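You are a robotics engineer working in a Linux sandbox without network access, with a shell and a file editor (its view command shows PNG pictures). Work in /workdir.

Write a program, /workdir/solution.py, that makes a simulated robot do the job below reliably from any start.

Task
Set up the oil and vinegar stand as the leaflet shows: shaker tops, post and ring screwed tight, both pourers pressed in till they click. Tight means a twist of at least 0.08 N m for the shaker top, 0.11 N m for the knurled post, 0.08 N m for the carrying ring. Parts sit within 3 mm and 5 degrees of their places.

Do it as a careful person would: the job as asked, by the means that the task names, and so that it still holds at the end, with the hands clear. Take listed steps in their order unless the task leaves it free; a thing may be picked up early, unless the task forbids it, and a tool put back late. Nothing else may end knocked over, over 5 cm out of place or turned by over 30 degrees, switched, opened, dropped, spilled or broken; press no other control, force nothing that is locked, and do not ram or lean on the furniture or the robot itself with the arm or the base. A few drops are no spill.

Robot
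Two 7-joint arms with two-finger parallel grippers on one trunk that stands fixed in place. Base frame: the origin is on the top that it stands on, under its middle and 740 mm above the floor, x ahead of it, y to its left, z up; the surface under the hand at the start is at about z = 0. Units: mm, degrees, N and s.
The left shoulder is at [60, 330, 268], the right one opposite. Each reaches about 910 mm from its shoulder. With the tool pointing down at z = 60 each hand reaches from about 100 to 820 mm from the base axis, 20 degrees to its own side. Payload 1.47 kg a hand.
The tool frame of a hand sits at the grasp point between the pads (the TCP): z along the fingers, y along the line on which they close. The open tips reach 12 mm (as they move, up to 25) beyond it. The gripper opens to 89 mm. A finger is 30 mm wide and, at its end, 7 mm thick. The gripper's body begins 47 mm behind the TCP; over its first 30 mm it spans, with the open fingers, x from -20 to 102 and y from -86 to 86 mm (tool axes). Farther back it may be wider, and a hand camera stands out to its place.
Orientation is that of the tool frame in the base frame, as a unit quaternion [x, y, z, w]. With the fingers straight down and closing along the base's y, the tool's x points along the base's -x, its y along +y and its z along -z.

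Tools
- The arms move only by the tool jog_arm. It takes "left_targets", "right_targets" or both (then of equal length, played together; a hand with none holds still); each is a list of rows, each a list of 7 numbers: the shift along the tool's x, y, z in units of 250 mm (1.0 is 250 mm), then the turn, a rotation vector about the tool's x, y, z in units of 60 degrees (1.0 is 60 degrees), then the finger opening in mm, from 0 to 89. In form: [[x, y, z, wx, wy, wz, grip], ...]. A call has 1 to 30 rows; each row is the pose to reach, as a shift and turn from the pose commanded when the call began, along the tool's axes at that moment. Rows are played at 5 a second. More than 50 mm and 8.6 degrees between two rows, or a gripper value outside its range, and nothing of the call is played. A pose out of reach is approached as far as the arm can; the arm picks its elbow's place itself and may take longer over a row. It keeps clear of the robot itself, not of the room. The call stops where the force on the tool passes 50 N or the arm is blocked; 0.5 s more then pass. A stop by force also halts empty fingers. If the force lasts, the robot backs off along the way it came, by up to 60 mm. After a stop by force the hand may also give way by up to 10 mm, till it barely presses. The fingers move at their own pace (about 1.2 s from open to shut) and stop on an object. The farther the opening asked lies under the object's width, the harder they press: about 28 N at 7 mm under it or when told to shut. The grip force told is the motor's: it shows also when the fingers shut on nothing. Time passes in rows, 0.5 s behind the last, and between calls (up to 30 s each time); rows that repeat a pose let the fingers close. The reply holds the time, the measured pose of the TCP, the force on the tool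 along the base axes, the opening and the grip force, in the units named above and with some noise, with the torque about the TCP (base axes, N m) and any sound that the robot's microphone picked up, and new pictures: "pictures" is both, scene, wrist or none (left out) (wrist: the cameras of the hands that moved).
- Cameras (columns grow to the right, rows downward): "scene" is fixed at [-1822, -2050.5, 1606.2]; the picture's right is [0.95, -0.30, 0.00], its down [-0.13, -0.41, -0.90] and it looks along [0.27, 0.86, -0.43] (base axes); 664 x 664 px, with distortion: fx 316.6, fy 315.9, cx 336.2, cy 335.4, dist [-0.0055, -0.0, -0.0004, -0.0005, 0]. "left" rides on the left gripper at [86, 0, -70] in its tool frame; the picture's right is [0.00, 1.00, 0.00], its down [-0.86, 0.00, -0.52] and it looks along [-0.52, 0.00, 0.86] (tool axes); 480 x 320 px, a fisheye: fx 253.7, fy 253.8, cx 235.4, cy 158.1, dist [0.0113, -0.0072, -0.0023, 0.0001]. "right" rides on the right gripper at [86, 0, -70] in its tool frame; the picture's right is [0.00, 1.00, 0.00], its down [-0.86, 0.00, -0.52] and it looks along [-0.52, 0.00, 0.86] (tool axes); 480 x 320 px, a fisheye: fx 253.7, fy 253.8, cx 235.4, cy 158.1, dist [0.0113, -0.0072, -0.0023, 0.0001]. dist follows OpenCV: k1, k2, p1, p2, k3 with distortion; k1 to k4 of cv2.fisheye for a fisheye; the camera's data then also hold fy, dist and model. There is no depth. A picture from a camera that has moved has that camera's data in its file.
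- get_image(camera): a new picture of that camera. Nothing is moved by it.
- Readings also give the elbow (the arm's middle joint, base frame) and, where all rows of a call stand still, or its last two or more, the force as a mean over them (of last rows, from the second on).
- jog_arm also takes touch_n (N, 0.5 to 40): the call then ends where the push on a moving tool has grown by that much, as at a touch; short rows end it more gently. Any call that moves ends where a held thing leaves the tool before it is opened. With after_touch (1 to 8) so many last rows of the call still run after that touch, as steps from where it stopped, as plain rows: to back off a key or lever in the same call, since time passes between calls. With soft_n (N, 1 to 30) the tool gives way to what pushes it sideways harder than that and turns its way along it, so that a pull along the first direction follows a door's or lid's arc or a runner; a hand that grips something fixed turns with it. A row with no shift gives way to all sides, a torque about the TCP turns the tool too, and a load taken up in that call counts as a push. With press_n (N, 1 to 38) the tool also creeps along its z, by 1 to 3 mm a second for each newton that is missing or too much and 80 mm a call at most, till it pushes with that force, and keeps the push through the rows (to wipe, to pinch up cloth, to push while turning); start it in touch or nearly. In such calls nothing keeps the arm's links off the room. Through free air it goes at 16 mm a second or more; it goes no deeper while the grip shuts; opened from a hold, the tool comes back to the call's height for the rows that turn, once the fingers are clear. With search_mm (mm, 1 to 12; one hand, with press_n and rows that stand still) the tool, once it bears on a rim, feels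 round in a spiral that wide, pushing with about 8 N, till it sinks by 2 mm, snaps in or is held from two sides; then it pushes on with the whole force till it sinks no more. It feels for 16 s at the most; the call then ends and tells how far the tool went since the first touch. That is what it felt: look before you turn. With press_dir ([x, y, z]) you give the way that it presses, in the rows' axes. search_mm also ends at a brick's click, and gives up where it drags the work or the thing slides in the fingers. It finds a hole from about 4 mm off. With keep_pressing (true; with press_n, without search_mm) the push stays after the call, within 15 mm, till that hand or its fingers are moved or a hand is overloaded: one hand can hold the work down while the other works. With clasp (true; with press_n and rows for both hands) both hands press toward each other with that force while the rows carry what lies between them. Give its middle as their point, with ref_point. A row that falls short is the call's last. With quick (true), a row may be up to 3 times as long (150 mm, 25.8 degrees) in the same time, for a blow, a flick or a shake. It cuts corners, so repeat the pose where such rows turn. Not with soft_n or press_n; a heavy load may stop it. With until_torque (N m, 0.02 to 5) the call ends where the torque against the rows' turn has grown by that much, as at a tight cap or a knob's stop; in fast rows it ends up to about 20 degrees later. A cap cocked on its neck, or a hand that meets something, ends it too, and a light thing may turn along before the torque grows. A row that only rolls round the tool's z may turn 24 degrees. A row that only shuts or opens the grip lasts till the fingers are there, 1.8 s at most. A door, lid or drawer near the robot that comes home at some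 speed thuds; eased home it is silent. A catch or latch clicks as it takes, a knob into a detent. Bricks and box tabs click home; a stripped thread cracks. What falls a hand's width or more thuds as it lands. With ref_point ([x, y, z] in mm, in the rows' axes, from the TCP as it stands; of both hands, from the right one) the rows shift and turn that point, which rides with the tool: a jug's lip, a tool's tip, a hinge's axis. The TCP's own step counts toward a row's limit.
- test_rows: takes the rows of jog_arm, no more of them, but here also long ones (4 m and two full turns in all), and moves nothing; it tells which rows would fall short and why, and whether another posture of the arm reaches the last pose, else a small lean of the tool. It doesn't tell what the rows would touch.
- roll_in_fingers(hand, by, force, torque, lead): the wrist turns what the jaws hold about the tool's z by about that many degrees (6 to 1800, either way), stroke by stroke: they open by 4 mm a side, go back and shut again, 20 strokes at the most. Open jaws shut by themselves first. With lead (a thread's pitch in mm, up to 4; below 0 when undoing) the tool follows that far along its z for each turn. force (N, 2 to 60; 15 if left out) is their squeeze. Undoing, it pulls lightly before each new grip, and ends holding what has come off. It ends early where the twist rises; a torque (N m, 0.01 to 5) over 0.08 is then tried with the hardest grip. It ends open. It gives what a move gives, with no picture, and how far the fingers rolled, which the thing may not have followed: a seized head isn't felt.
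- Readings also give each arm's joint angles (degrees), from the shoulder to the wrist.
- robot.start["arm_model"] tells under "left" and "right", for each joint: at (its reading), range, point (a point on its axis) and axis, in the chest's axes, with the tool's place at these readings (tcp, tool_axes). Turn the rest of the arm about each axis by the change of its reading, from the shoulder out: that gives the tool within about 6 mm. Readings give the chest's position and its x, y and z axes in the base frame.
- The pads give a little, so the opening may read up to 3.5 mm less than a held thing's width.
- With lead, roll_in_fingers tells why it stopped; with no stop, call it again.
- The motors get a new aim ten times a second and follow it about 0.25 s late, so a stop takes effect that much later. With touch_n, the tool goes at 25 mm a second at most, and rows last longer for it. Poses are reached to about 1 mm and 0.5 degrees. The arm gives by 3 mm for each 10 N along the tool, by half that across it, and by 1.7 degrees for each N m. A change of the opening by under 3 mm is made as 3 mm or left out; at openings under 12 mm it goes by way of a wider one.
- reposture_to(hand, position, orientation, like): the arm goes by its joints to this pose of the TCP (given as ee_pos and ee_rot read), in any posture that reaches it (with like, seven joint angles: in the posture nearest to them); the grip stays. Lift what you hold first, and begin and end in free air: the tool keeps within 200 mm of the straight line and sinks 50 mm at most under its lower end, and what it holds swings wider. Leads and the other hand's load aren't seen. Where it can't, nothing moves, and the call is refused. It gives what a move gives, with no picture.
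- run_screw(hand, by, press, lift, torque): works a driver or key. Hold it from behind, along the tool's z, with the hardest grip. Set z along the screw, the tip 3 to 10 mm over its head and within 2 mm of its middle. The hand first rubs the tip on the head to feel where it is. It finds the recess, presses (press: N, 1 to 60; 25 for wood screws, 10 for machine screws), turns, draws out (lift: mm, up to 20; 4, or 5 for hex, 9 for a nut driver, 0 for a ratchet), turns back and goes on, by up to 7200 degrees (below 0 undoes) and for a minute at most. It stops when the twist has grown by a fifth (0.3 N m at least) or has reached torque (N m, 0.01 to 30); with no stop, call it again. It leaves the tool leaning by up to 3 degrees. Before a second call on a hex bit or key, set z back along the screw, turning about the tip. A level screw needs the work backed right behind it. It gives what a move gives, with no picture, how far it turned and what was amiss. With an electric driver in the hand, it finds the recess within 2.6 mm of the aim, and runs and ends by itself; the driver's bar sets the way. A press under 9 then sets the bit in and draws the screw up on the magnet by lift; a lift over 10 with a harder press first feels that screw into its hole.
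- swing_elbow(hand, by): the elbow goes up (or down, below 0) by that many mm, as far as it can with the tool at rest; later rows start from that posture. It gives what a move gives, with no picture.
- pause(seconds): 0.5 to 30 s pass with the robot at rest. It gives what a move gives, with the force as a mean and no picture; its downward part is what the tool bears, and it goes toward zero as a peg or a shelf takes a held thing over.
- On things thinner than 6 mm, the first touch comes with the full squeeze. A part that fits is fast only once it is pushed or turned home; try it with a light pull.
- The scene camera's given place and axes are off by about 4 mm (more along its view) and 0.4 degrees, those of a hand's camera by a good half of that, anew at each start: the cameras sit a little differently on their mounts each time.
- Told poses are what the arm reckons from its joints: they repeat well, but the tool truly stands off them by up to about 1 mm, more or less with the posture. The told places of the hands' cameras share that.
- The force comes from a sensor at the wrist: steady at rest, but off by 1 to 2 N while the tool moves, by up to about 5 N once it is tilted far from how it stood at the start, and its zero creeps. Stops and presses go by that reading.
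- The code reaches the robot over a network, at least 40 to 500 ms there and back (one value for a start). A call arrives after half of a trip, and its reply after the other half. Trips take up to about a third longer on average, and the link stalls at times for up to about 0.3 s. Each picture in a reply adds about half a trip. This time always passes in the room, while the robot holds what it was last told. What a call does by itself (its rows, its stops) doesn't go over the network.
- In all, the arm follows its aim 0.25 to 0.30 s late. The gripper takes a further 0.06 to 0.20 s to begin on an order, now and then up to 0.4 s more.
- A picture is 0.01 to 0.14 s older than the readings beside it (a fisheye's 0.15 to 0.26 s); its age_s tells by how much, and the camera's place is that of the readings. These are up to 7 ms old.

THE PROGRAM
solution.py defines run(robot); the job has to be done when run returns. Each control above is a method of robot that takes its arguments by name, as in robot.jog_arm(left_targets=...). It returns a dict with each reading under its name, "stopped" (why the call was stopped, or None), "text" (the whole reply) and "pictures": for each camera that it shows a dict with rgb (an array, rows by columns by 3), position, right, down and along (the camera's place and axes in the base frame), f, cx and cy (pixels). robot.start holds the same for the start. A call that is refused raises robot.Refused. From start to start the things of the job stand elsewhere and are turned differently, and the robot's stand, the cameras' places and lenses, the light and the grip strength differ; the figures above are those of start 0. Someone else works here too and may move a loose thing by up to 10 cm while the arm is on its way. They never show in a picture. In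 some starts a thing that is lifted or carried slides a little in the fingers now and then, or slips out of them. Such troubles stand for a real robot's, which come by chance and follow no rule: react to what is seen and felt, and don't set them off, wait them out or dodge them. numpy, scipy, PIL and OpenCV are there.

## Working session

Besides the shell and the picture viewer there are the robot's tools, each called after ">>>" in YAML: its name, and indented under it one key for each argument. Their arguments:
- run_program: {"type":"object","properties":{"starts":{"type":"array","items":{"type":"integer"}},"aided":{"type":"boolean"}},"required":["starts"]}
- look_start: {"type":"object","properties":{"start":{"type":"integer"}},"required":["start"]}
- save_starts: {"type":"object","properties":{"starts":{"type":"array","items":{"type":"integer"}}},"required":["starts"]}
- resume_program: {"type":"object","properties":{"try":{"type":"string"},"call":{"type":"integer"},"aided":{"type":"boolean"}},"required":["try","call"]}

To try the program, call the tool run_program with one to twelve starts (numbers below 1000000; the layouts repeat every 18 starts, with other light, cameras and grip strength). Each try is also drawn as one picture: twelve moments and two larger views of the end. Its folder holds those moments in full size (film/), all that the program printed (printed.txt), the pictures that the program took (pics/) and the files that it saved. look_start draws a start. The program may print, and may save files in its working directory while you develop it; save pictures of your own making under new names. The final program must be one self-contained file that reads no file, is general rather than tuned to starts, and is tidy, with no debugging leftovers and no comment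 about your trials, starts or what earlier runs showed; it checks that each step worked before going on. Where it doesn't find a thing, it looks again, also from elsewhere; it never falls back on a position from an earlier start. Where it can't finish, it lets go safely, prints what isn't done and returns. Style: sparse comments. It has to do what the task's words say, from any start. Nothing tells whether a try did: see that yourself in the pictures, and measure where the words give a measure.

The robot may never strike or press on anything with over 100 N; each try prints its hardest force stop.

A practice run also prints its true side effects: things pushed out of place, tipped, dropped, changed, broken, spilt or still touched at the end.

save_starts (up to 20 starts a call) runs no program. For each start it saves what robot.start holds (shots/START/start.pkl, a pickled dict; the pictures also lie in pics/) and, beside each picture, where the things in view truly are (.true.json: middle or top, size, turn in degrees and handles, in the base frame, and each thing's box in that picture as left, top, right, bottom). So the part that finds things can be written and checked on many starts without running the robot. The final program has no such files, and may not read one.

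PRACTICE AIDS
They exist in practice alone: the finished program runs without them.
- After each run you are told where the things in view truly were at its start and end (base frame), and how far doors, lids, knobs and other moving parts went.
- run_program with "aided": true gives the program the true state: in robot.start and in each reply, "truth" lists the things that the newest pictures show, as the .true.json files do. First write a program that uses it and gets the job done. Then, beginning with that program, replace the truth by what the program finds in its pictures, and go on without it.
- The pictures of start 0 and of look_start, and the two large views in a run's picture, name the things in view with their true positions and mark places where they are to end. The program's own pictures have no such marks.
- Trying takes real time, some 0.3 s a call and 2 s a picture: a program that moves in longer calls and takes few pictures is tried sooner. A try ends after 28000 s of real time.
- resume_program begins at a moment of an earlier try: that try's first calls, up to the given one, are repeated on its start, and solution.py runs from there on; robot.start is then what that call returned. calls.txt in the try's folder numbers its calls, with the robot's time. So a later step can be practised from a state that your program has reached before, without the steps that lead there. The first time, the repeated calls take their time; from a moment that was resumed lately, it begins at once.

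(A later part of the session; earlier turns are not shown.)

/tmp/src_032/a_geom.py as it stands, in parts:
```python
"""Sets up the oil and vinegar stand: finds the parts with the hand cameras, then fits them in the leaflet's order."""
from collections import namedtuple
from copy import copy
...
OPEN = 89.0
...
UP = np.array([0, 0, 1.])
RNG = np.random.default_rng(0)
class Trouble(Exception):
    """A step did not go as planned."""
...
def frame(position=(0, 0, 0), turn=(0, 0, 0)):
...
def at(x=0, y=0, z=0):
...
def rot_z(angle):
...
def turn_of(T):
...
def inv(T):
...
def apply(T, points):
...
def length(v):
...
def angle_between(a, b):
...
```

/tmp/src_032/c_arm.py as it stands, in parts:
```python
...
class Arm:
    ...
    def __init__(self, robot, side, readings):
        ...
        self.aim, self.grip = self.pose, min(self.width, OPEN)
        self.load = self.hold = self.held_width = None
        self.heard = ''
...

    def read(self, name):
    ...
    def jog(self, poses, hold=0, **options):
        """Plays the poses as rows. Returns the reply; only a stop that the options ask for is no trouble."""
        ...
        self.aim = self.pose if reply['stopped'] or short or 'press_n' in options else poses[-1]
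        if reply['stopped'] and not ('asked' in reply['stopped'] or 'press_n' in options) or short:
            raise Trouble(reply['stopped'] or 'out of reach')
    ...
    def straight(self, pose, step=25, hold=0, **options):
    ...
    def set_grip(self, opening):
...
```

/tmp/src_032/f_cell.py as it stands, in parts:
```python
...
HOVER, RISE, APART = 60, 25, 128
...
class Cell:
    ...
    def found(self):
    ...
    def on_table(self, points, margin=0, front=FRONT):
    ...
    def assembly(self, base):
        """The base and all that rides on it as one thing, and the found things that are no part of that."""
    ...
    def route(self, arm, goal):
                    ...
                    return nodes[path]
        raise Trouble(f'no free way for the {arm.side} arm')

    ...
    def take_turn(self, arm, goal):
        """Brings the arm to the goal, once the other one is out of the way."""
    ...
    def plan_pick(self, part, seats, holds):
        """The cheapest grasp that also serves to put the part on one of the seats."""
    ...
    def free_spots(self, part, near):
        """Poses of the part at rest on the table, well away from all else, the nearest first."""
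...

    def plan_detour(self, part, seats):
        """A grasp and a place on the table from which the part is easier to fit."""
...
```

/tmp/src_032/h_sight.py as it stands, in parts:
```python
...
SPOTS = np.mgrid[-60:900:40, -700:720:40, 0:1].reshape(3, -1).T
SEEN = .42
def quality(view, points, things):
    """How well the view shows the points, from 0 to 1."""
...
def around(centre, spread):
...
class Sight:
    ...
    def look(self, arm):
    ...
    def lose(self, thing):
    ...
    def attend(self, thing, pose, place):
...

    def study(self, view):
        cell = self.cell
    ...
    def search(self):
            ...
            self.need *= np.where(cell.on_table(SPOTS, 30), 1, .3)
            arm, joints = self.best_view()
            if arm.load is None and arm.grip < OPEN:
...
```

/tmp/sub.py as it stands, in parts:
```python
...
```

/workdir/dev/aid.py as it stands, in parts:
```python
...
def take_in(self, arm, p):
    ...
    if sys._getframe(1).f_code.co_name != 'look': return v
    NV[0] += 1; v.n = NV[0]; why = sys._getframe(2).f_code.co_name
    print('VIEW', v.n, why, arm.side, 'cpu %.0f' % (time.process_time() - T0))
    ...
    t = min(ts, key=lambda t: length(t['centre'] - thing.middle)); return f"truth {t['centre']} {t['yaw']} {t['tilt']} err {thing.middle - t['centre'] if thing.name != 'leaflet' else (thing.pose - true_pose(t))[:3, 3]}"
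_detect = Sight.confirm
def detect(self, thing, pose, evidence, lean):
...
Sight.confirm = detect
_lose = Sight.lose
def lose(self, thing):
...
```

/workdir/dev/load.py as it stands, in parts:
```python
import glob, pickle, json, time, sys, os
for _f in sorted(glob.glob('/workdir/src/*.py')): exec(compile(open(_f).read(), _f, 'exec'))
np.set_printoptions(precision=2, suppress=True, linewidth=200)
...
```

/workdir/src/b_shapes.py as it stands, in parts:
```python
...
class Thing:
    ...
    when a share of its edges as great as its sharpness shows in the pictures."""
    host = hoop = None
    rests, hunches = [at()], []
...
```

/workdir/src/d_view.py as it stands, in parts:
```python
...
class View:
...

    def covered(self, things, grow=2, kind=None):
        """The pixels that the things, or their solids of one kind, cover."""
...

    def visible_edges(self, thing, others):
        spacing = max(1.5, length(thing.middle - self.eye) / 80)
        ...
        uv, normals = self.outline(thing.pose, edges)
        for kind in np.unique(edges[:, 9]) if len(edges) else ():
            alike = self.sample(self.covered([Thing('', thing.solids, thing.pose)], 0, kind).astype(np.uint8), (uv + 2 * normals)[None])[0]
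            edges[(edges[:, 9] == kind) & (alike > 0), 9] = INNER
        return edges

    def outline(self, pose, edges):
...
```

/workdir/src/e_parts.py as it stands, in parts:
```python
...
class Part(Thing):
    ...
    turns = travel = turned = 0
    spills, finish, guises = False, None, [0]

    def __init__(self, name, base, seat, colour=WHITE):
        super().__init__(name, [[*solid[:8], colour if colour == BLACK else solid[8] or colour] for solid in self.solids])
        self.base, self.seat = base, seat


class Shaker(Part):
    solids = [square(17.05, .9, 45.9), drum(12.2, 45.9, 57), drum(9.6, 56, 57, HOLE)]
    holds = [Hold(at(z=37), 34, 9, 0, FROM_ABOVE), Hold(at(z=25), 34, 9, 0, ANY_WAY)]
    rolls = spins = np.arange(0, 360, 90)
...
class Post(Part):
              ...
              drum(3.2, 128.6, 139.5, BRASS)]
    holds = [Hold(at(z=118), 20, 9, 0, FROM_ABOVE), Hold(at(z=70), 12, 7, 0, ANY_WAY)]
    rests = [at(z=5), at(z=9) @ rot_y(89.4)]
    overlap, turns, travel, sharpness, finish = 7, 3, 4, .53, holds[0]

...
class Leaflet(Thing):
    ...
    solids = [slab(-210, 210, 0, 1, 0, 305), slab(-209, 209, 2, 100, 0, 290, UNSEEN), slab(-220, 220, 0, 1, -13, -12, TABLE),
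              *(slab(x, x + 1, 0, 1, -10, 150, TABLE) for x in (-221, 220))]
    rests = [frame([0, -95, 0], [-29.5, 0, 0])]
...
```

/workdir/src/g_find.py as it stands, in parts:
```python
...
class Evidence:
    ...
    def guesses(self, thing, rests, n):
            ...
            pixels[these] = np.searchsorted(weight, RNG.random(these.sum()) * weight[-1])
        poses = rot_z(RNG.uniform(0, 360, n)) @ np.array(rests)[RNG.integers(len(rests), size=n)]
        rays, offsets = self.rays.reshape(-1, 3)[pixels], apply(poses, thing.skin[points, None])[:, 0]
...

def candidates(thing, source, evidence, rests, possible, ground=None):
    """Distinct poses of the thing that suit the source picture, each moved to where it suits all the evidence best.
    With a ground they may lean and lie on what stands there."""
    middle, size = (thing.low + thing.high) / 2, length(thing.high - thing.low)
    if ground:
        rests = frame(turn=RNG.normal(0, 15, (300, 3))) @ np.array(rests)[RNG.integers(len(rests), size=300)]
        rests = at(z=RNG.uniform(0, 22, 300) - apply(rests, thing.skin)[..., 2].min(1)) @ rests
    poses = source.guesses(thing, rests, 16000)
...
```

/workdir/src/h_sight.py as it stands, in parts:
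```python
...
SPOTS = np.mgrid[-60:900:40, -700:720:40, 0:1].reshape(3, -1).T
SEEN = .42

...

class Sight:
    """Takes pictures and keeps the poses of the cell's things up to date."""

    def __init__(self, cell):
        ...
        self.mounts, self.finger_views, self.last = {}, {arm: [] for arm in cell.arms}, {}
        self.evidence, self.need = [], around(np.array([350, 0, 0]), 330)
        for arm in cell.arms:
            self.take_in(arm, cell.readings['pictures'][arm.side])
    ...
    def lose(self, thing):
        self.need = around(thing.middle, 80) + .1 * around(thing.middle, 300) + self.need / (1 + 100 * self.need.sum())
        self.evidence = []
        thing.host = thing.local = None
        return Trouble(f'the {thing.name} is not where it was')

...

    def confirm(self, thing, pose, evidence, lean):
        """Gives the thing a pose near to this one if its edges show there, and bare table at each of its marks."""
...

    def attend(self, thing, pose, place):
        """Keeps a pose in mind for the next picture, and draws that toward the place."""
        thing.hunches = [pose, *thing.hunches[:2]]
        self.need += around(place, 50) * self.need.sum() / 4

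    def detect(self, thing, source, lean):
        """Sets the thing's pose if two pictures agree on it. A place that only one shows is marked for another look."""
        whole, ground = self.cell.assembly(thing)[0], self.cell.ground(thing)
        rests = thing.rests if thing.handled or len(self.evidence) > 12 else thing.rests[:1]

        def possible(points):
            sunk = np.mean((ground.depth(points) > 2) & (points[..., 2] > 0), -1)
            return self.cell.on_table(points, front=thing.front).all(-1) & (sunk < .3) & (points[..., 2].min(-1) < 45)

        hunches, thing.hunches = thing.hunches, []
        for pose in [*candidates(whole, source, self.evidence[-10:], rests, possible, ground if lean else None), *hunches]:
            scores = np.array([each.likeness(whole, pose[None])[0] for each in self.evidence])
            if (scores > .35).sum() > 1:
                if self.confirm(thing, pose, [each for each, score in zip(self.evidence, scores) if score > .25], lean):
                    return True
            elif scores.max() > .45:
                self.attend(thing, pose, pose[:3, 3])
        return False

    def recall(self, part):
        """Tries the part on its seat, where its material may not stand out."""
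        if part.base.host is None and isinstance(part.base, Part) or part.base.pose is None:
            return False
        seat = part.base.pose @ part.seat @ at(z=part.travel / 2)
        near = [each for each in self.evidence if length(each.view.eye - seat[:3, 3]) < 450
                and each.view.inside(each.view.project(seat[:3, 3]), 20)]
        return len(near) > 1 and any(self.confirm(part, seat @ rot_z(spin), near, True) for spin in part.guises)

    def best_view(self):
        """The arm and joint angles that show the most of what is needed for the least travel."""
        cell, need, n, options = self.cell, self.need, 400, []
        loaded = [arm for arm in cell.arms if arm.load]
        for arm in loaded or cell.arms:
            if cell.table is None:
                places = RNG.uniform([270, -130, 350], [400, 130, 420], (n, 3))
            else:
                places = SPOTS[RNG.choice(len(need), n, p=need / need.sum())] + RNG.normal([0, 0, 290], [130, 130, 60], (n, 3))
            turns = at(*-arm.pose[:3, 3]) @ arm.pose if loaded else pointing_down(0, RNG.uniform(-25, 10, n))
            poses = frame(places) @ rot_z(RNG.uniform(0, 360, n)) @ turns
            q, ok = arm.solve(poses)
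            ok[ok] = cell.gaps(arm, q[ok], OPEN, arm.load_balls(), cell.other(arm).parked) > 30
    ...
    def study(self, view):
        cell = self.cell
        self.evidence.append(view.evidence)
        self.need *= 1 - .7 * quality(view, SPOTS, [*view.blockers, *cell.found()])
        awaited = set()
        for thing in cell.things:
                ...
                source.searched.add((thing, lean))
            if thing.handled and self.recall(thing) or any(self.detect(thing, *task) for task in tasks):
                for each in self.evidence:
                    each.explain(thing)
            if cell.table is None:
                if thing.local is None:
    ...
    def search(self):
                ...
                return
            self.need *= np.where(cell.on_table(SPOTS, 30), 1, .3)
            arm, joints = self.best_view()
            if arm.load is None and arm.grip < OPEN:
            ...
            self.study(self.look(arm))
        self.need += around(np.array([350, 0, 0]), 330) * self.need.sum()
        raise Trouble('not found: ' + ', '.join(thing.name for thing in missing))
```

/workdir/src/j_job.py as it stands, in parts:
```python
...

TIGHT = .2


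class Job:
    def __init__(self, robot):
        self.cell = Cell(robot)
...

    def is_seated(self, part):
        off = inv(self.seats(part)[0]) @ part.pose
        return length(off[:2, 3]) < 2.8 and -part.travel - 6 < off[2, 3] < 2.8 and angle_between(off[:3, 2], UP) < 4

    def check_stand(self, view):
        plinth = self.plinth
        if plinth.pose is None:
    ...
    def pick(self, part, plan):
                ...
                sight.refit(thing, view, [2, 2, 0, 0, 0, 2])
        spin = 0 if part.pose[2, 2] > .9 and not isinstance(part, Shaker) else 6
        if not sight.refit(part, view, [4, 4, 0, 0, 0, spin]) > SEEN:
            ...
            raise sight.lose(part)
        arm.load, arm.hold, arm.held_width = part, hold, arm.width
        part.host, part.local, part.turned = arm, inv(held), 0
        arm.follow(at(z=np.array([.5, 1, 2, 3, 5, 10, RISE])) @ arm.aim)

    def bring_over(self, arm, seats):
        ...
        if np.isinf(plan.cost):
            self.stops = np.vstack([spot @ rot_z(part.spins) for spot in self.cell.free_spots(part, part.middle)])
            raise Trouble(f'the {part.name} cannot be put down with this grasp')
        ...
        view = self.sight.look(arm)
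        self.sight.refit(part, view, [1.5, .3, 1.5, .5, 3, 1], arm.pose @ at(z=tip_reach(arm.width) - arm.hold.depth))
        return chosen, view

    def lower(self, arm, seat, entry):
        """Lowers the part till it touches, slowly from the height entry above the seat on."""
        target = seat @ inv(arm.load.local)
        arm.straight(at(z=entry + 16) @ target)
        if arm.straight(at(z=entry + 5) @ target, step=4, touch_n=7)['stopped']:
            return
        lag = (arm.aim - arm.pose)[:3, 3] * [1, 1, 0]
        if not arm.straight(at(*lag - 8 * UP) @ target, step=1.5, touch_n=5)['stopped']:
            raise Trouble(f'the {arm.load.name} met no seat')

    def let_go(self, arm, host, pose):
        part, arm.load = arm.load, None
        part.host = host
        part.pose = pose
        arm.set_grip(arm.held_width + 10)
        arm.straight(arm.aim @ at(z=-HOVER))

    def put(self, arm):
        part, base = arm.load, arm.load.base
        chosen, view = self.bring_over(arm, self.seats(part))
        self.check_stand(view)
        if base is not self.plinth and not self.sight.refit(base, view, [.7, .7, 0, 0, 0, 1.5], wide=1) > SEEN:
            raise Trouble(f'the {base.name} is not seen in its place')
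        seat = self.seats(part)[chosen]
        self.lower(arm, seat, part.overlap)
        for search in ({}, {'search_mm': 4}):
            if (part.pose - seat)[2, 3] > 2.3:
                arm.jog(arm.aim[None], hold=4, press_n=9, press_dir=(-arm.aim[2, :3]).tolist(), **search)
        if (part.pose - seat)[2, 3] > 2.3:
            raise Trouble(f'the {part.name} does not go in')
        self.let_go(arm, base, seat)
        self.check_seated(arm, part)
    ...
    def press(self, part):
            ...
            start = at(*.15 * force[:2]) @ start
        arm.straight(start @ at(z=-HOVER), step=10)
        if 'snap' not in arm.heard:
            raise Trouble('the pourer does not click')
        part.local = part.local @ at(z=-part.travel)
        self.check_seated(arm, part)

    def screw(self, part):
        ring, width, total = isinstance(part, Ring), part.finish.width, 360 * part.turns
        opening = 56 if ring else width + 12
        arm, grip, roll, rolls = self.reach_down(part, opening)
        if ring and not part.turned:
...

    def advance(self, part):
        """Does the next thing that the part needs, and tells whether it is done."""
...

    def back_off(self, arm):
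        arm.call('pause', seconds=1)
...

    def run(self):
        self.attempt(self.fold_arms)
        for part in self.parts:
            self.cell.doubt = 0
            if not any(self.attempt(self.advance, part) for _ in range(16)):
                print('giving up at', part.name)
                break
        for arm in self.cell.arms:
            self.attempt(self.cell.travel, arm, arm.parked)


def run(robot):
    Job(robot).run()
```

```bash
cd /workdir; export OMP_NUM_THREADS=1; cat > /tmp/e.py <<'E'
exec(open('/tmp/sub.py').read())
H='src/h_sight.py'
sub(H, """        self.evidence, self.need = [], around(np.array([350, 0, 0]), 330)
""", """        self.evidence, self.prior, self.seen = [], ANYWHERE, np.zeros(len(SPOTS))
""")
sub(H, """class Sight:
""", """ANYWHERE = around(np.array([350, 0, 0]), 330)


class Sight:
""")
sub(H, """        self.need = around(thing.middle, 80) + .1 * around(thing.middle, 300) + self.need / (1 + 100 * self.need.sum())
        self.evidence = []
        thing.host = thing.local = None
""", """        self.prior = around(thing.middle, 80) + .2 * around(thing.middle, 250) + .05 * ANYWHERE
        self.evidence, self.seen, thing.last_seen = [], 0 * self.seen, thing.middle
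        thing.host = thing.local = None
""")
sub(H, """        self.need += around(place, 50) * self.need.sum() / 4
""", """        self.prior = np.maximum(self.prior, .2 * around(place, 50))
""")
sub(H, """        cell, need, n, options = self.cell, self.need, 400, []
""", """        cell, n, options = self.cell, 400, []
        need = self.prior * .3 ** self.seen * np.where(cell.on_table(SPOTS, 30), 1, .02 if cell.table is not None else .2)
""")
sub(H, """        self.evidence.append(view.evidence)
        self.need *= 1 - .7 * quality(view, SPOTS, [*view.blockers, *cell.found()])
""", """        self.evidence = [*self.evidence[1 - MEMORY:], view.evidence]
        self.seen += quality(view, SPOTS, [*view.blockers, *cell.found()])
""")
sub(H, "SEEN = .42", "SEEN, MEMORY = .42, 20")
sub(H, """            self.need *= np.where(cell.on_table(SPOTS, 30), 1, .3)
""", "")
sub(H, """        self.need += around(np.array([350, 0, 0]), 330) * self.need.sum()
""", """        self.seen /= 2
""")
old = open('/workdir/' + H).read()
a = old.index('    def confirm('); b = old.index('    def attend(')
sub(H, old[a:b], '''    def verify(self, thing, pose, evidence, lean):
        """A pose near to this one and how well the thing's edges show there; 0 unless its marks show bare table."""
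        whole, others = self.cell.assembly(thing)
        whole.pose, turn = pose, 300 / length(whole.high - whole.low)
        views = [each.view for each in evidence[-5:]]
        support = fit(whole, views, [3, 3, 3 * lean, turn * lean, turn * lean, turn], others=others)
        good = support > thing.sharpness and sum(each.bare_share(whole) > .6 for each in self.evidence[-10:]) < len(evidence)
        for mark in apply(whole.pose, whole.shell[whole.hull[:, 8] == TABLE]):
            if good and max(np.mean(each.lookup(each.view.project(mark), TABLE) > .2) for each in self.evidence) < .25:
                self.attend(thing, whole.pose, mark[0])
                good = False
        pose, thing.local = whole.pose, None
        return support if good else 0, pose

    def adopt(self, thing, options):
        support, pose = max(options, key=lambda option: option[0], default=(0, None))
        if support:
            thing.local = pose
            for each in self.evidence:
                each.explain(thing)
        return support > 0

''')
old = open('/workdir/' + H).read()
a = old.index('    def detect('); b = old.index('    def best_view(')
sub(H, old[a:b], '''    def detect(self, thing, source, lean):
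        """Sets the thing's pose if two pictures agree on it. A place that only one shows is marked for another look."""
        whole, ground = self.cell.assembly(thing)[0], self.cell.ground(thing)

        def possible(points):
            sunk = np.mean((ground.depth(points) > 2) & (points[..., 2] > 0), -1)
            return self.cell.on_table(points, front=thing.front).all(-1) & (sunk < .3) & (points[..., 2].min(-1) < 45)

        poses, thing.hunches, options = thing.hunches, [], []
        for rest in thing.rests if thing.handled or len(self.evidence) == MEMORY else thing.rests[:1]:
            poses = [*candidates(whole, source, self.evidence[-10:], rest, possible, ground if lean else None), *poses]
        for pose in poses:
            scores = np.array([each.likeness(whole, pose[None])[0] for each in self.evidence])
            if (scores > .35).sum() > 1:
                options.append(self.verify(thing, pose, [self.evidence[i] for i in np.nonzero(scores > .25)[0]], lean))
            elif scores.max() > .45:
                self.attend(thing, pose, pose[:3, 3])
        return self.adopt(thing, options)

    def recall(self, part):
        """Tries a part that was last seen at its seat on that seat, where its material may not stand out."""
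        if part.base.pose is None or part.last_seen is None:
            return False
        seat = part.base.pose @ part.seat @ at(z=part.travel / 2)
        near = [each for each in self.evidence if length(each.view.eye - seat[:3, 3]) < 450
                and each.view.inside(each.view.project(seat[:3, 3]), 20)]
        if len(near) < 2 or length((part.last_seen - seat[:3, 3])[:2]) > 25:
            return False
        return self.adopt(part, [self.verify(part, seat @ rot_z(spin), near, True) for spin in part.guises])

    def turn_over(self, top, view):
        """Turns a shaker top over if the picture shows it so. Seen from its open end, the outline suits both ways."""
        options = []
        for pose in top.pose, top.pose @ top.rests[-1]:
            top.pose, open_end_shows = pose, (view.eye - top.middle) @ pose[:3, 2] < 0
            options.append((self.refit(top, view, [4, 4, 0, 0, 0, 6]) + .08 * open_end_shows, top.pose))
        over = options[1][0] > max(options[0][0], SEEN)
        top.pose = options[int(over)][1]
        return over

''')
sub(H, """            if thing.handled and self.recall(thing) or any(self.detect(thing, *task) for task in tasks):
                for each in self.evidence:
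                    each.explain(thing)
""", """            if not (thing.handled and self.recall(thing)):
                any(self.detect(thing, *task) for task in tasks)
""")
sub('src/b_shapes.py', "host = hoop = None", "host = hoop = last_seen = None")
G='src/g_find.py'
sub(G, "def candidates(thing, source, evidence, rests, possible, ground=None):", "def candidates(thing, source, evidence, rest, possible, ground=None):")
sub(G, """    middle, size = (thing.low + thing.high) / 2, length(thing.high - thing.low)
    if ground:
        rests = frame(turn=RNG.normal(0, 15, (300, 3))) @ np.array(rests)[RNG.integers(len(rests), size=300)]
""", """    middle, size, rests = (thing.low + thing.high) / 2, length(thing.high - thing.low), rest[None]
    if ground:
        rests = frame(turn=RNG.normal(0, 15, (300, 3))) @ rest
""")
sub(G, "@ np.array(rests)[RNG.integers(len(rests), size=n)]", "@ rests[RNG.integers(len(rests), size=n)]")
sub('src/d_view.py', """        for kind in np.unique(edges[:, 9]) if len(edges) else ():
            alike = self.sample(self.covered([Thing('', thing.solids, thing.pose)], 0, kind).astype(np.uint8), (uv + 2 * normals)[None])[0]
            edges[(edges[:, 9] == kind) & (alike > 0), 9] = INNER
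        return edges
""", """        for kind in np.unique(edges[:, 9]):
            body = self.silhouette(thing.pose, thing.shell[:len(thing.solids)][thing.solids[:, 8] == kind])
            edges[(edges[:, 9] == kind) & (self.sample(body, (uv + 2 * normals)[None])[0] > 0), 9] = INNER
        return edges
""")
old = open('/workdir/src/d_view.py').read()
a = old.index('    def covered('); b = old.index('    def visible_edges(')
sub('src/d_view.py', old[a:b], '''    def silhouette(self, pose, shells):
        mask = np.zeros(self.image.shape[:2], np.uint8)
        for points in apply(pose, shells):
            points = points[angle_between(points - self.eye, self.pose[:3, 2]) < 85]
            if len(points) > 2:
                cv2.fillConvexPoly(mask, cv2.convexHull(np.rint(self.project(points)).astype(np.int32)), 1)
        return mask

    def covered(self, things, grow=2, kind=None):
        """The pixels that the things, or their solids of one kind, cover."""
        mask = np.zeros(self.image.shape[:2], np.uint8)
        for thing in things:
            mask |= self.silhouette(thing.pose, thing.shell if kind is None else thing.shell[thing.hull[:, 8] == kind])
        return cv2.dilate(mask, np.ones((2 * grow + 1,) * 2, np.uint8)) > 0

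''')
E
python /tmp/e.py; grep -n "need\|confirm" src/*.py; cat dev/truthpose.py
```

```text
src/h_sight.py:151:        """The arm and joint angles that show the most of what is needed for the least travel."""
src/h_sight.py:153:        need = self.prior * .3 ** self.seen * np.where(cell.on_table(SPOTS, 30), 1, .02 if cell.table is not None else .2)
src/h_sight.py:159:                places = SPOTS[RNG.choice(len(need), n, p=need / need.sum())] + RNG.normal([0, 0, 290], [130, 130, 60], (n, 3))
src/h_sight.py:170:            for i in np.argsort(-seen @ need / effort)[:12]:
src/h_sight.py:172:                options.append((seen[i] * (quality(view, SPOTS, [cell.trunk, *cell.found()]) > 0) @ need / effort[i], arm, q[i]))
src/j_job.py:202:        """Does the next thing that the part needs, and tells whether it is done."""
def true_pose(t):
    c, name = np.array(t['centre'], float), t['name']
    if 'leaflet' in name: return at(c[0], c[1], 0) @ rot_z(t['yaw']) @ Leaflet.rests[0]
    if t['tilt'] < 3 or not any(k in name for k in ('ring', 'pourer', 'bottle', 'shaker', 'post')):
        return at(c[0], c[1], t['foot_top_z'][0]) @ rot_z(t['yaw'])
    if 'ring' in name: return at(*c) @ rot_z(t['yaw'] - 90) @ rot_y(t['tilt']) @ rot_z(90) @ at(z=-28.3)
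    return at(*c) @ rot_z(t['yaw'] + 180) @ rot_y(t['tilt']) @ at(z=-t['size'][2] / 2)
```

```bash
cd /workdir; export OMP_NUM_THREADS=1; cat > /tmp/e.py <<'E'
exec(open('/tmp/sub.py').read())
J='src/j_job.py'
def cut(f, a, b, new):
    old = open('/workdir/' + f).read(); i = old.index(a); j = old.index(b, i) if b else len(old)
    open('/workdir/' + f, 'w').write(old[:i] + new + old[j:])
sub(J, "TIGHT = .2\n", """TIGHT = .2
# Places to try round a seat: along the camera's line of sight, where the picture tells least, and across it.
DABS = sorted(((u, v, 0) for u in np.arange(-4.5, 5, 1.5) for v in np.arange(-3, 4, 1.5) if u * u + 2 * v * v < 21),
              key=lambda dab: dab[0] ** 2 + 2 * dab[1] ** 2)
""")
cut(J, "    def is_seated(", "    def check_stand(", '''    def is_seated(self, part):
        off, slack = inv(self.seats(part)[0]) @ part.pose, 2 if part.home or part.turned > 200 else 1
        return (length(off[:2, 3]) < 2.8 * slack and -part.travel - 6 < off[2, 3] < 2.8 * slack
                and angle_between(off[:3, 2], UP) < 4 * slack)

''')
sub(J, """        spin = 0 if part.pose[2, 2] > .9""", """        if isinstance(part, Top) and (part.handled or part.pose[2, 2] < .9) and sight.turn_over(part, view):
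            return
        spin = 0 if abs(part.pose[2, 2]) > .9""")
sub(J, """        arm.load, arm.hold, arm.held_width = part, hold, arm.width
        part.host, part.local, part.turned = arm, inv(held), 0
""", """        arm.load, arm.hold, arm.held_width, arm.grasp = part, hold, arm.width, inv(held)
        part.host, part.local, part.turned, part.home = arm, inv(held), 0, False
""")
sub(J, """        self.sight.refit(part, view, [1.5, .3, 1.5, .5, 3, 1], arm.pose @ at(z=tip_reach(arm.width) - arm.hold.depth))
""", """        slip = [1.6 - abs(arm.pose[2, 2]), .3, 2, .3, 3, .5]
        self.sight.refit(part, view, slip, arm.pose @ at(z=tip_reach(arm.width) - arm.hold.depth))
""")
cut(J, "    def lower(", "    def let_go(", '''    def lower(self, arm, seat, entry):
        """Lowers the part till it touches, slowly from the height entry above the seat on.
        Returns how high it stands then, if it has not slid down in the fingers."""
        target = seat @ inv(arm.load.local)
        if length((arm.aim - target)[:2, 3]) > .1:
            arm.straight(at(z=entry + 12) @ target, step=10)
        if not arm.straight(at(z=entry + 5) @ target, step=4, touch_n=7)['stopped']:
            lag = (arm.aim - arm.pose)[:3, 3] * [1, 1, 0]
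            if not arm.straight(at(*lag - 8 * UP) @ target, step=1.5, touch_n=5)['stopped']:
                raise Trouble(f'the {arm.load.name} met no seat')
        return (arm.pose @ arm.grasp - seat)[2, 3]

    def dab_in(self, arm, seat, eye):
        """Dabs the part down round its seat till it sinks clearly lower than the rim."""
        overlap, heights, toward = arm.load.overlap, [], (seat[:3, 3] - eye)
        spots = at(*(rot_z(np.degrees(np.arctan2(toward[1], toward[0])))[:3, :3] @ np.transpose(DABS))) @ seat
        for spot in spots:
            heights.append(self.lower(arm, spot, overlap))
            entered = min(heights) < max(overlap, *heights) - .45 * overlap
            if entered and heights[-1] < min(heights) + 1:
                return
            arm.straight(at(z=overlap + 3) @ arm.aim, step=10)
            if entered and self.lower(arm, spots[np.argmin(heights)], overlap) < min(heights) + 1:
                return
            if entered:
                break
        raise Trouble(f'the {arm.load.name} does not go in')

''')
cut(J, """        self.lower(arm, seat, part.overlap)
""", "        self.let_go(arm, base, seat)", '''        self.dab_in(arm, seat, view.eye)
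        if (part.pose - seat)[2, 3] > 2.3:
            arm.jog(arm.aim[None], hold=4, press_n=9, press_dir=(-arm.aim[2, :3]).tolist())
''')
sub(J, """        arm.straight(start @ at(z=-HOVER), step=10)
        if 'snap' not in arm.heard:
            raise Trouble('the pourer does not click')
        part.local = part.local @ at(z=-part.travel)
        self.check_seated(arm, part)
""", """        if 'snap' in arm.heard:
            part.local, part.home = part.local @ at(z=-part.travel), True
        arm.straight(start @ at(z=-HOVER), step=10)
        self.check_seated(arm, part)
        if not part.home:
            raise Trouble('the pourer does not click')
""")
sub(J, """        opening = 56 if ring else width + 12
""", """        opening, before = 56 if ring else width + 12, part.turned
""")
sub(J, """        arm.straight(arm.aim @ at(z=-HOVER))
        if not tight or part.turned < total - 100:
            raise Trouble(f'the {part.name} is not tight')
        self.check_seated(arm, part)
""", """        # A stop that comes too soon counts only if a new grip meets it again.
        part.home = bool(tight) and (part.turned > total - 100 or before > max(total / 2, part.turned - 30))
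        arm.straight(arm.aim @ at(z=-HOVER))
        if not tight:
            raise self.sight.lose(part)
        self.check_seated(arm, part)
        if not part.home:
            raise Trouble(f'the {part.name} is not yet tight')
""")
cut(J, "    def advance(", "    def back_off(", '''    def set_down(self, arm):
        stop = self.stops[self.bring_over(arm, self.stops)[0]]
        self.lower(arm, stop, 0)
        self.let_go(arm, None, stop)

    def advance(self, part):
        """Does the next thing that the part needs."""
        cell = self.cell
        self.sight.search()
        if isinstance(part.host, Arm):
            self.put(part.host) if self.stops is None else self.set_down(part.host)
        elif part.host is None and self.is_seated(part):
            part.ride_on(part.base)
            part.local[:3] = (part.seat @ at(z=part.travel * (not part.turned)) @ rot_z(turn_of(part.local)[2]))[:3]
        elif part.host is None:
            seats = self.seats(part)
            plan, self.stops = cell.plan_pick(part, seats, part.holds[:1]), None
            if not plan:
                plan, self.stops = cell.plan_detour(part, seats)
            if not plan:
                self.sight.lose(part)
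                raise Trouble(f'no way to take hold of the {part.name}')
            self.pick(part, plan)
        elif not part.done:
            self.screw(part) if part.turns else self.press(part)

    def inspect(self):
        """Looks over the finished stand; a part that two pictures miss is given up. Tells whether all is there."""
        sight, missed = self.sight, self.parts
        sight.prior, sight.seen = around(self.plinth.middle, 40), 0 * sight.seen
        for _ in range(2):
            view = sight.look_round()
            self.check_stand(view)
            missed = [part for part in missed if sight.refit(part, view, [.3, .3, .3, 0, 0, 0], wide=1) < SEEN - .1]
            if not missed:
                return True
        raise sight.lose(missed[0])

''')
cut(J, "    def run(self):", "def run(robot)", '''    def run(self):
        cell, tries = self.cell, Counter()
        self.attempt(self.fold_arms)
        while True:
            part = next((part for part in [arm.load for arm in cell.arms] + self.parts if part and not part.done), None)
            cell.doubt *= part in tries
            tries[part] += 1
            if tries[part] > (24 if part else 3) or not part and self.attempt(self.inspect):
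                break
            if part:
                self.attempt(self.advance, part)
        for arm in cell.arms:
            if arm.load:
                self.stops = cell.resting_places(arm.load)
                any(self.attempt(self.set_down, arm) for _ in range(4) if arm.load)
            self.attempt(cell.travel, arm, arm.parked)
        undone = [part.name for part in self.parts if not part.done]
        print('Not done: ' + ', '.join(undone) if undone else 'The stand is set up.')


''')
sub(J, "self.stops = np.vstack([spot @ rot_z(part.spins) for spot in self.cell.free_spots(part, part.middle)])", "self.stops = self.cell.resting_places(part)")
sub('src/f_cell.py', "    def plan_detour(", """    def resting_places(self, part):
        return np.vstack([spot @ rot_z(part.spins) for spot in self.free_spots(part, part.middle)])

    def plan_detour(""")
sub('src/f_cell.py', """        raise Trouble(f'no free way""", """        arm.failed = np.vstack([arm.failed, goal])
        raise Trouble(f'no free way""")
sub('src/a_geom.py', "from collections import namedtuple", "from collections import Counter, namedtuple")
sub('src/e_parts.py', "    spills, finish, guises = False, None, [0]\n", "    spills, home, finish, guises = False, False, None, [0]\n")
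sub('src/e_parts.py', """        self.base, self.seat = base, seat
""", """        self.base, self.seat = base, seat

    @property
    def done(self):
        return self.host is self.base and (self.home or not self.finish)
""")
sub('src/e_parts.py', "Hold(at(z=70), 12, 7, 0, ANY_WAY)]", "*(Hold(at(z=z), 12, 7, 0, ANY_WAY) for z in (75, 45))]")
sub('src/e_parts.py', "overlap, turns, travel, sharpness, finish = 7, 3, 4, .53", "overlap, turns, travel, sharpness, finish = 7.5, 3, 4, .58")
C='src/c_arm.py'
sub(C, "self.load = self.hold = self.held_width = None", "self.load = self.hold = self.held_width = self.grasp = None")
sub(C, """        if reply['stopped'] and not (""", """        if self.load is None and 'left the tool' in (reply['stopped'] or ''):
            return self.straight(poses[-1], step=10, **options)
        if reply['stopped'] and not (""")
H='src/h_sight.py'
cut(H, "            arm, joints = self.best_view()", "        self.seen /= 2", "            self.study(self.look_round())\n")
sub(H, "    def study(self, view):", """    def look_round(self):
        arm, joints = self.best_view()
        if arm.load is None and arm.grip < OPEN:
            arm.set_grip(OPEN)
        self.cell.take_turn(arm, joints)
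        return self.look(arm)

    def study(self, view):""")
A='dev/aid.py'
cut(A, "_detect = Sight.confirm", "_lose = Sight.lose", '''_verify = Sight.verify
def verify(self, *a):
    QUIET[0] = True; r = _verify(self, *a); QUIET[0] = False; return r
Sight.verify = verify
_adopt = Sight.adopt
def adopt(self, thing, options):
    r = _adopt(self, thing, options)
    if r:
        msg = vs_truth(thing, [t for e in self.evidence[::-1] for t in e.view.truth]); u = np.round(sorted(o[0] for o in options)[::-1][:4], 2).tolist()
        print('refound' if thing.handled else '  found', thing.name, len(self.evidence), u, thing.middle, np.round(angle_between(thing.pose[:3, 2], UP)), msg)
        ts = [length(t['centre'] - thing.middle) for e in self.evidence for t in e.view.truth if thing.name in t['name']]
        if ts and min(ts) > (40 if thing.name == 'leaflet' else 8) and thing.name != 'plinth': print('BAD FIND', thing.name, u, thing.middle, msg)
    return r
Sight.adopt = adopt
_lower = Job.lower
def lower(self, arm, seat, entry):
    h = _lower(self, arm, seat, entry); print('  dab', arm.load.name, 'h %.1f' % h, 'fit %.1f' % (arm.load.pose - seat)[2, 3]); DAB[0] += 1; return h
Job.lower = lower
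DAB = [0]
_dab = Job.dab_in
def dab_in(self, arm, *a):
    DAB[0] = 0
    try: _dab(self, arm, *a)
    finally:
        if DAB[0] > 1: print('dabs', arm.load.name, DAB[0])
Job.dab_in = dab_in
''')
sub(A, "why = sys._getframe(2).f_code.co_name", "why = sys._getframe(2).f_code.co_name; why = sys._getframe(3).f_code.co_name if why == 'look_round' else why")
E
python /tmp/e.py; dev/build.sh aid; (python dev/restudy.py 032_start1 032_start9 032_start4 > /tmp/r1.txt & python dev/restudy.py 032_start2 032_start5 032_start6 032_start7 032_start8 > /tmp/r2.txt; wait); cat /tmp/r1.txt /tmp/r2.txt
```

```text
1710 solution.py
032_start1 14 13s plinth@2:1 leaflet@3:1 block@4:1 bottle@2:1 bottle@2:1 shaker@2:2 shaker@2:1 post@5:1 ring@5:1 pourer@2:1 pourer@4:3 top@4:2 shaker top MISSING
032_start10 5 7s plinth@2:1 leaflet@5:2 block@2:2 bottle@2:2 bottle@2:2 shaker@5:5 shaker@4:4 post@3:1 ring@3:1 pourer@5:1 pourer@5:1 top@5:2 top@5:1
032_start11 9 13s plinth@2:1 leaflet MISSING block@2:2 bottle@2:1 bottle@2:1 shaker@2:1 shaker@4:2 post@2:1 ring@2:1 pourer@2:1 pourer@4:3 top@4:1 top@8:0
032_start12 6 9s plinth@2:2 leaflet@4:1 block@3:0 bottle@2:4 bottle@2:2 shaker@2:2 shaker@2:2 post@4:1 ring@5:2 pourer@4:2 pourer@5:0 top@5:3 top@6:1
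032_start13 10 13s plinth@2:1 leaflet@7:4 block@3:2 bottle@2:0 bottle@2:1 shaker@2:3 shaker@2:1 post@3:0 ring@3:0 pourer@9:1 pourer@10:2 top@10:3 top@10:1
032_start9 14 12s plinth@2:1 leaflet@5:210!!! block@6:0 bottle@2:2 bottle@2:0 shaker@2:1 shaker@3:0 post@6:1 ring@6:0 pourer@7:1 pourer MISSING shaker top MISSING shaker top MISSING
032_start4 14 9s plinth@2:1 leaflet@3:3 block@3:1 bottle@3:1 bottle@2:1 shaker@2:1 shaker@2:1 post@3:1 ring@3:0 pourer@3:2 pourer MISSING shaker top MISSING shaker top MISSING
032_start2 14 15s plinth@2:2 leaflet@4:0 block@2:3 bottle@5:1 vinegar bottle MISSING shaker@3:2 shaker@6:1 post@2:3 ring@3:2 pourer@3:2 pourer@4:2 top@4:2 top@4:1
032_start5 5 6s plinth@2:2 leaflet@4:1 block@4:2 bottle@2:2 bottle@2:2 shaker@2:3 shaker@2:2 post@4:1 ring@4:2 pourer@4:3 pourer@5:4 top@5:3 top@5:2
032_start6 6 7s plinth@2:1 leaflet@3:4 block@3:2 bottle@2:1 bottle@2:1 shaker@2:2 shaker@2:1 post@4:1 ring@4:1 pourer@4:2 pourer@5:1 top@5:3 top@6:1
032_start7 4 4s plinth@2:1 leaflet@3:2 block@2:5 bottle@2:3 bottle@2:1 shaker@2:3 shaker@2:2 post@2:1 ring@4:0 pourer@2:1 pourer@3:2 top@3:2 top@3:2
032_start8 5 5s plinth@2:1 leaflet@3:3 block@2:2 bottle@2:2 bottle@2:2 shaker@2:3 shaker@2:3 post@2:2 ring@2:1 pourer@4:2 pourer@4:2 top@4:1 top@5:1
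```

```bash
cd /workdir; export OMP_NUM_THREADS=1; cat > dev/studyshow.py <<'E'
# studyshow.py RUN N KEY : replay the search over the first N views and draw what is believed
exec(open('/workdir/dev/restudy.py').read().split("if __name__")[0])
run, N, key = sys.argv[1], int(sys.argv[2]), sys.argv[3]
job = job_for(int(run.split('start')[-1])); cell, sight = job.cell, job.sight
_v = Sight.verify
def verify(self, thing, pose, ev, lean):
    r = _v(self, thing, pose, ev, lean)
    if key in thing.name: print('  verify', thing.name, len(self.evidence), pose[:3, 3], round(r[0], 2), r[1][:3, 3], turn_of(r[1]))
    return r
Sight.verify = verify
vs = views(run)[:N]
for v in vs: v.evidence = Evidence(v, cell.found()); sight.study(v)
print([(i + 1, t['centre'], t['yaw']) for i, v in enumerate(vs) for t in v.truth if key in t['name'] and v.inside(v.project(np.array(t['centre'], float)))])
sel = [t for t in cell.found() if key in t.name]
sheet([overlay(v, sel, cell.found(), s=1, rot=False) for v in vs], 3, labels=[str(i + 1) for i in range(N)])
E
python dev/studyshow.py 032_start9 6 leaflet; grep -n "leaflet" runs/032_start9/log.txt | head
```

```text
  verify leaflet 4 [325.19 308.98   0.  ] 0 [325.62 307.19   0.  ] [-27.08  14.43 -54.81]
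  verify leaflet 4 [452.81 117.34   0.  ] 0 [452.67 119.75  -0.  ] [-27.21  14.04 -53.34]
  verify leaflet 5 [454.4  113.54  -0.  ] 0.92 [453.53 119.46  -0.  ] [-27.2   14.1  -53.54]
  verify leaflet 5 [454.76 115.45  -0.  ] 0.96 [453.44 119.51  -0.  ] [-27.2   14.08 -53.48]
  verify leaflet 5 [452.67 119.75  -0.  ] 0.92 [453.64 119.54  -0.  ] [-27.21  14.07 -53.43]
[(4, [532.0, 175.0, 133.0], -55.0), (5, [532.0, 175.0, 133.0], -55.0)]
29:  found leaflet [546.9 186.5 102.5] truth [532.0, 175.0, 133.0] -55.0 0 err [-1.7 -0.4  0. ]
```

View /tmp/m.png

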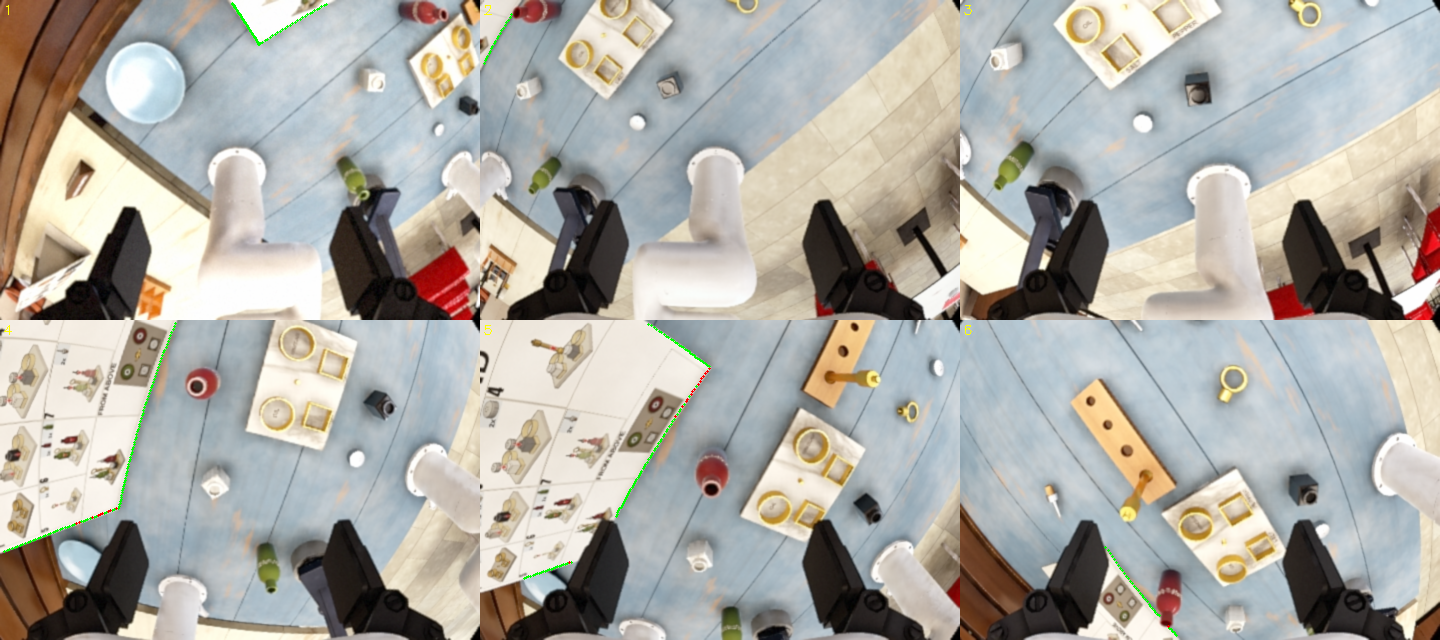

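```bash
cd /workdir; export OMP_NUM_THREADS=1; cat > /tmp/h.py <<'E'
exec(open('/workdir/dev/restudy.py').read().split("if __name__")[0])
run, N = sys.argv[1], int(sys.argv[2])
_v = Sight.verify
def verify(self, thing, pose, ev, lean):
    r = _v(self, thing, pose, ev, lean)
    if 'leaflet' in thing.name: print('  verify', len(self.evidence), pose[:3, 3], round(r[0], 2), r[1][:3, 3], turn_of(r[1]))
    return r
Sight.verify = verify
vs = views(run)[:N]
for seed in range(10):
    RNG = np.random.default_rng(seed)
    job = job_for(int(run.split('start')[-1])); cell, sight = job.cell, job.sight; cell.things = cell.things[:3]
    for v in vs: v.evidence = Evidence(v, cell.found()); sight.study(v)
    L = cell.things[1]; e = err(L, vs) if L.pose is not None else -1; print(seed, e)
    if e > 20: sheet([overlay(v, [L], cell.found(), s=1, rot=False) for v in vs], 3); break
E
python /tmp/h.py 032_start9 6
```

```text
  verify 5 [430.31   3.56  -0.  ] 0 [435.46   7.64  -0.  ] [-28.93   7.04 -26.73]
  verify 5 [437.69   9.66   0.  ] 0 [439.63  12.93   0.  ] [-29.07   6.16 -23.39]
  verify 6 [443.94  36.94   0.  ] 0 [444.42  39.88   0.  ] [-29.27   4.5  -17.08]
  verify 6 [429.2 -12.7   0. ] 0 [430.33 -12.5    0.  ] [-28.83   7.62 -28.96]
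0 -1
  verify 4 [451.19 126.72   0.  ] 0 [452.59 119.85   0.  ] [-27.22  14.04 -53.33]
  verify 5 [450.05 123.88   0.  ] 1.0 [452.9 119.5   0. ] [-27.2   14.09 -53.53]
  verify 5 [335.63 306.64   0.  ] 0.75 [335.77 300.56   0.  ] [-26.93  14.86 -56.46]
  verify 5 [452.59 119.85   0.  ] 0.92 [453.62 119.55   0.  ] [-27.21  14.07 -53.43]
1 1.631543946045812
  verify 4 [326.84 304.87  -0.  ] 0.89 [332.12 296.78  -0.  ] [-27.13  14.3  -54.33]
  verify 4 [448.82 124.45  -0.  ] 0 [452.41 119.83  -0.  ] [-27.22  14.04 -53.33]
2 214.41019155922862
```

View /tmp/m.png

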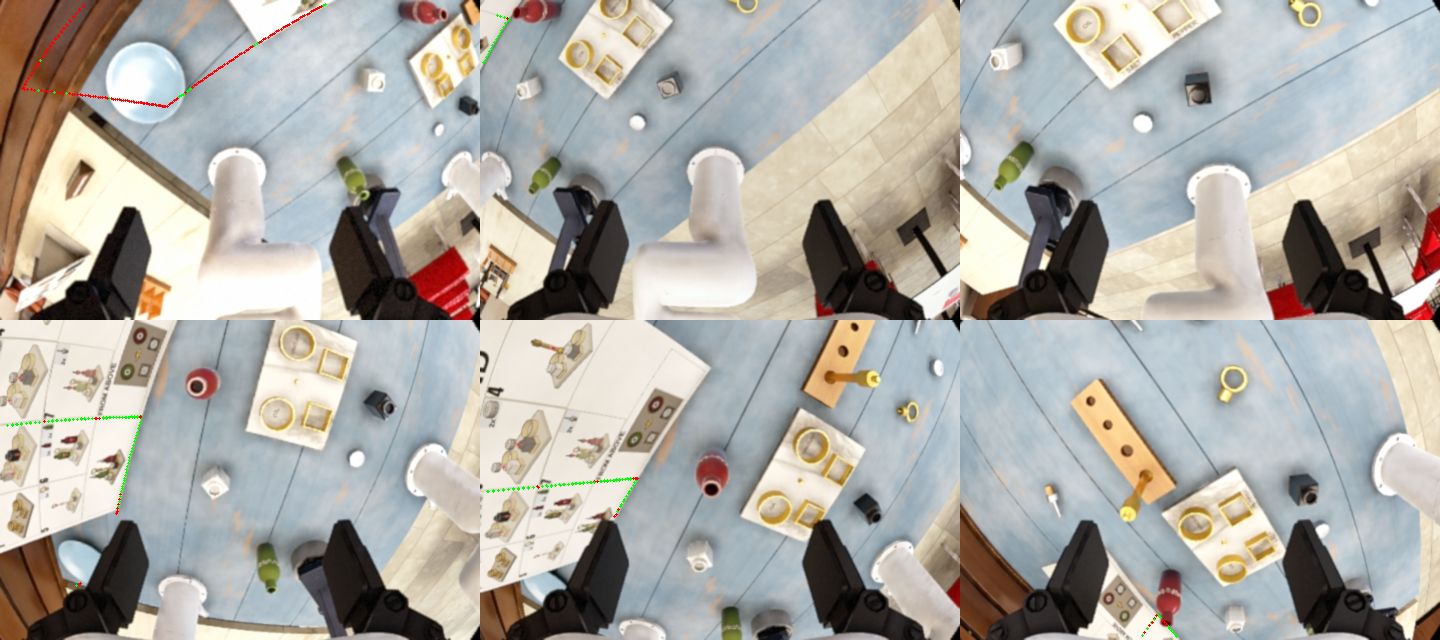

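```bash
cd /workdir; export OMP_NUM_THREADS=1; cat > /tmp/e.py <<'E'
exec(open('/tmp/sub.py').read())
sub('src/e_parts.py', "slab(x, x + 1, 0, 1, -10, 150, TABLE)", "slab(x, x + 1, 0, 1, 5, 75, TABLE)")
sub('src/h_sight.py', "for each in self.evidence) < .25:", "for each in self.evidence) < .5:")
E
python /tmp/e.py
cat > /tmp/h.py <<'E'
exec(open('/workdir/dev/restudy.py').read().split("if __name__")[0])
for folder in sorted(sum([glob.glob(f'/workdir/runs/{r}*') for r in sys.argv[1:]],[])):
  run=os.path.basename(folder); vs=[]
  for f in sorted(glob.glob(folder + '/v???.pkl'))[:12]:
    v=load_view(f)
    if v.d['why'] in ('pick','bring_over'): break
    vs.append(v)
  out=[]
  for seed in range(3):
    RNG = np.random.default_rng(seed)
    job = job_for(int(run.split('start')[-1])); cell, sight = job.cell, job.sight; cell.things = cell.things[:2]; L=cell.things[1]
    for n,v in enumerate(vs):
        v.evidence = Evidence(v, cell.found()); sight.study(v)
        if L.pose is not None: break
    out.append(f'{n+1}:{err(L, vs):.0f}' if L.pose is not None else 'none')
  print(run,len(vs),out,flush=True)
E
(python /tmp/h.py 032 > /tmp/r1.txt & python /tmp/h.py 030 029 028 > /tmp/r2.txt; wait); cat /tmp/r1.txt /tmp/r2.txt
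```

```text
032_start1 12 ['none', 'none', 'none']
032_start10 6 ['5:2', '5:2', '4:2']
032_start11 9 ['9:3', '8:2', '9:3']
032_start12 6 ['4:1', '4:1', '4:1']
032_start13 10 ['7:4', '7:3', '7:3']
032_start2 12 ['4:1', '4:0', '4:1']
032_start4 12 ['none', 'none', 'none']
032_start5 5 ['4:1', '4:1', '4:1']
032_start6 6 ['3:4', '3:4', '3:4']
032_start7 4 ['3:2', '3:2', '3:2']
032_start8 5 ['3:3', '3:3', '3:3']
032_start9 12 ['5:1', '5:1', '5:2']
028_start10 11 ['5:2', '5:3', '5:3']
028_start11 11 ['3:2', '3:2', '3:2']
028_start12 11 ['3:2', '3:3', '3:2']
028_start13 12 ['4:3', '3:2', '5:3']
028_start14 11 ['none', 'none', 'none']
028_start15 11 ['3:1', '3:2', '3:1']
028_start4 11 ['3:3', '3:3', '3:3']
028_start5 11 ['3:2', '6:3', '3:2']
028_start6 11 ['3:1', '3:1', '3:1']
028_start7 11 ['3:7', '3:2', '3:2']
028_start8 11 ['3:1', '7:2', '3:2']
028_start9 11 ['4:3', '3:3', '3:3']
029_start16 1 ['none', 'none', 'none']
029_start17 5 ['none', '4:1', '4:1']
029_start23 7 ['5:3', '5:2', '5:4']
029_start24 6 ['3:2', '3:2', '3:3']
029_start27 8 ['6:2', '8:2', '6:2']
029_start30 7 ['6:1', '6:1', '6:2']
030_start0 6 ['none', 'none', 'none']
030_start1 12 ['3:0', '3:0', '3:1']
030_start2 6 ['4:0', '4:1', '4:1']
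030_start3 11 ['11:3', '11:3', '11:3']
```

```bash
cd /workdir; export OMP_NUM_THREADS=1; cat > /tmp/h2.py <<'E'
exec(open('/workdir/dev/load.py').read()); exec(open('/workdir/dev/truthpose.py').read())
ims=[]
for a in sys.argv[1:]:
    r,n=a.split(':')
    t=[t for v in views(r,range(12)) for t in v.truth if 'leaflet' in t['name']][0]; L=make('leaflet'); L.pose=true_pose(t)
    for v in views(r,[int(k) for k in n.split(',')]):
        im=paint(Evidence(v,[]))
        for p in v.project(apply(L.pose,L.shell[L.hull[:,8]==TABLE]).reshape(-1,3)): cv2.circle(im,tuple(np.int32(p.clip(-9,999)).tolist()),2,(0,255,255),-1)
        ims.append(im)
sheet(ims,3)
E
python /tmp/h2.py 032_start1:1,2,3,4,5,6 032_start4:1,3,4 032_start9:4,5
```

```text
(no output)
```

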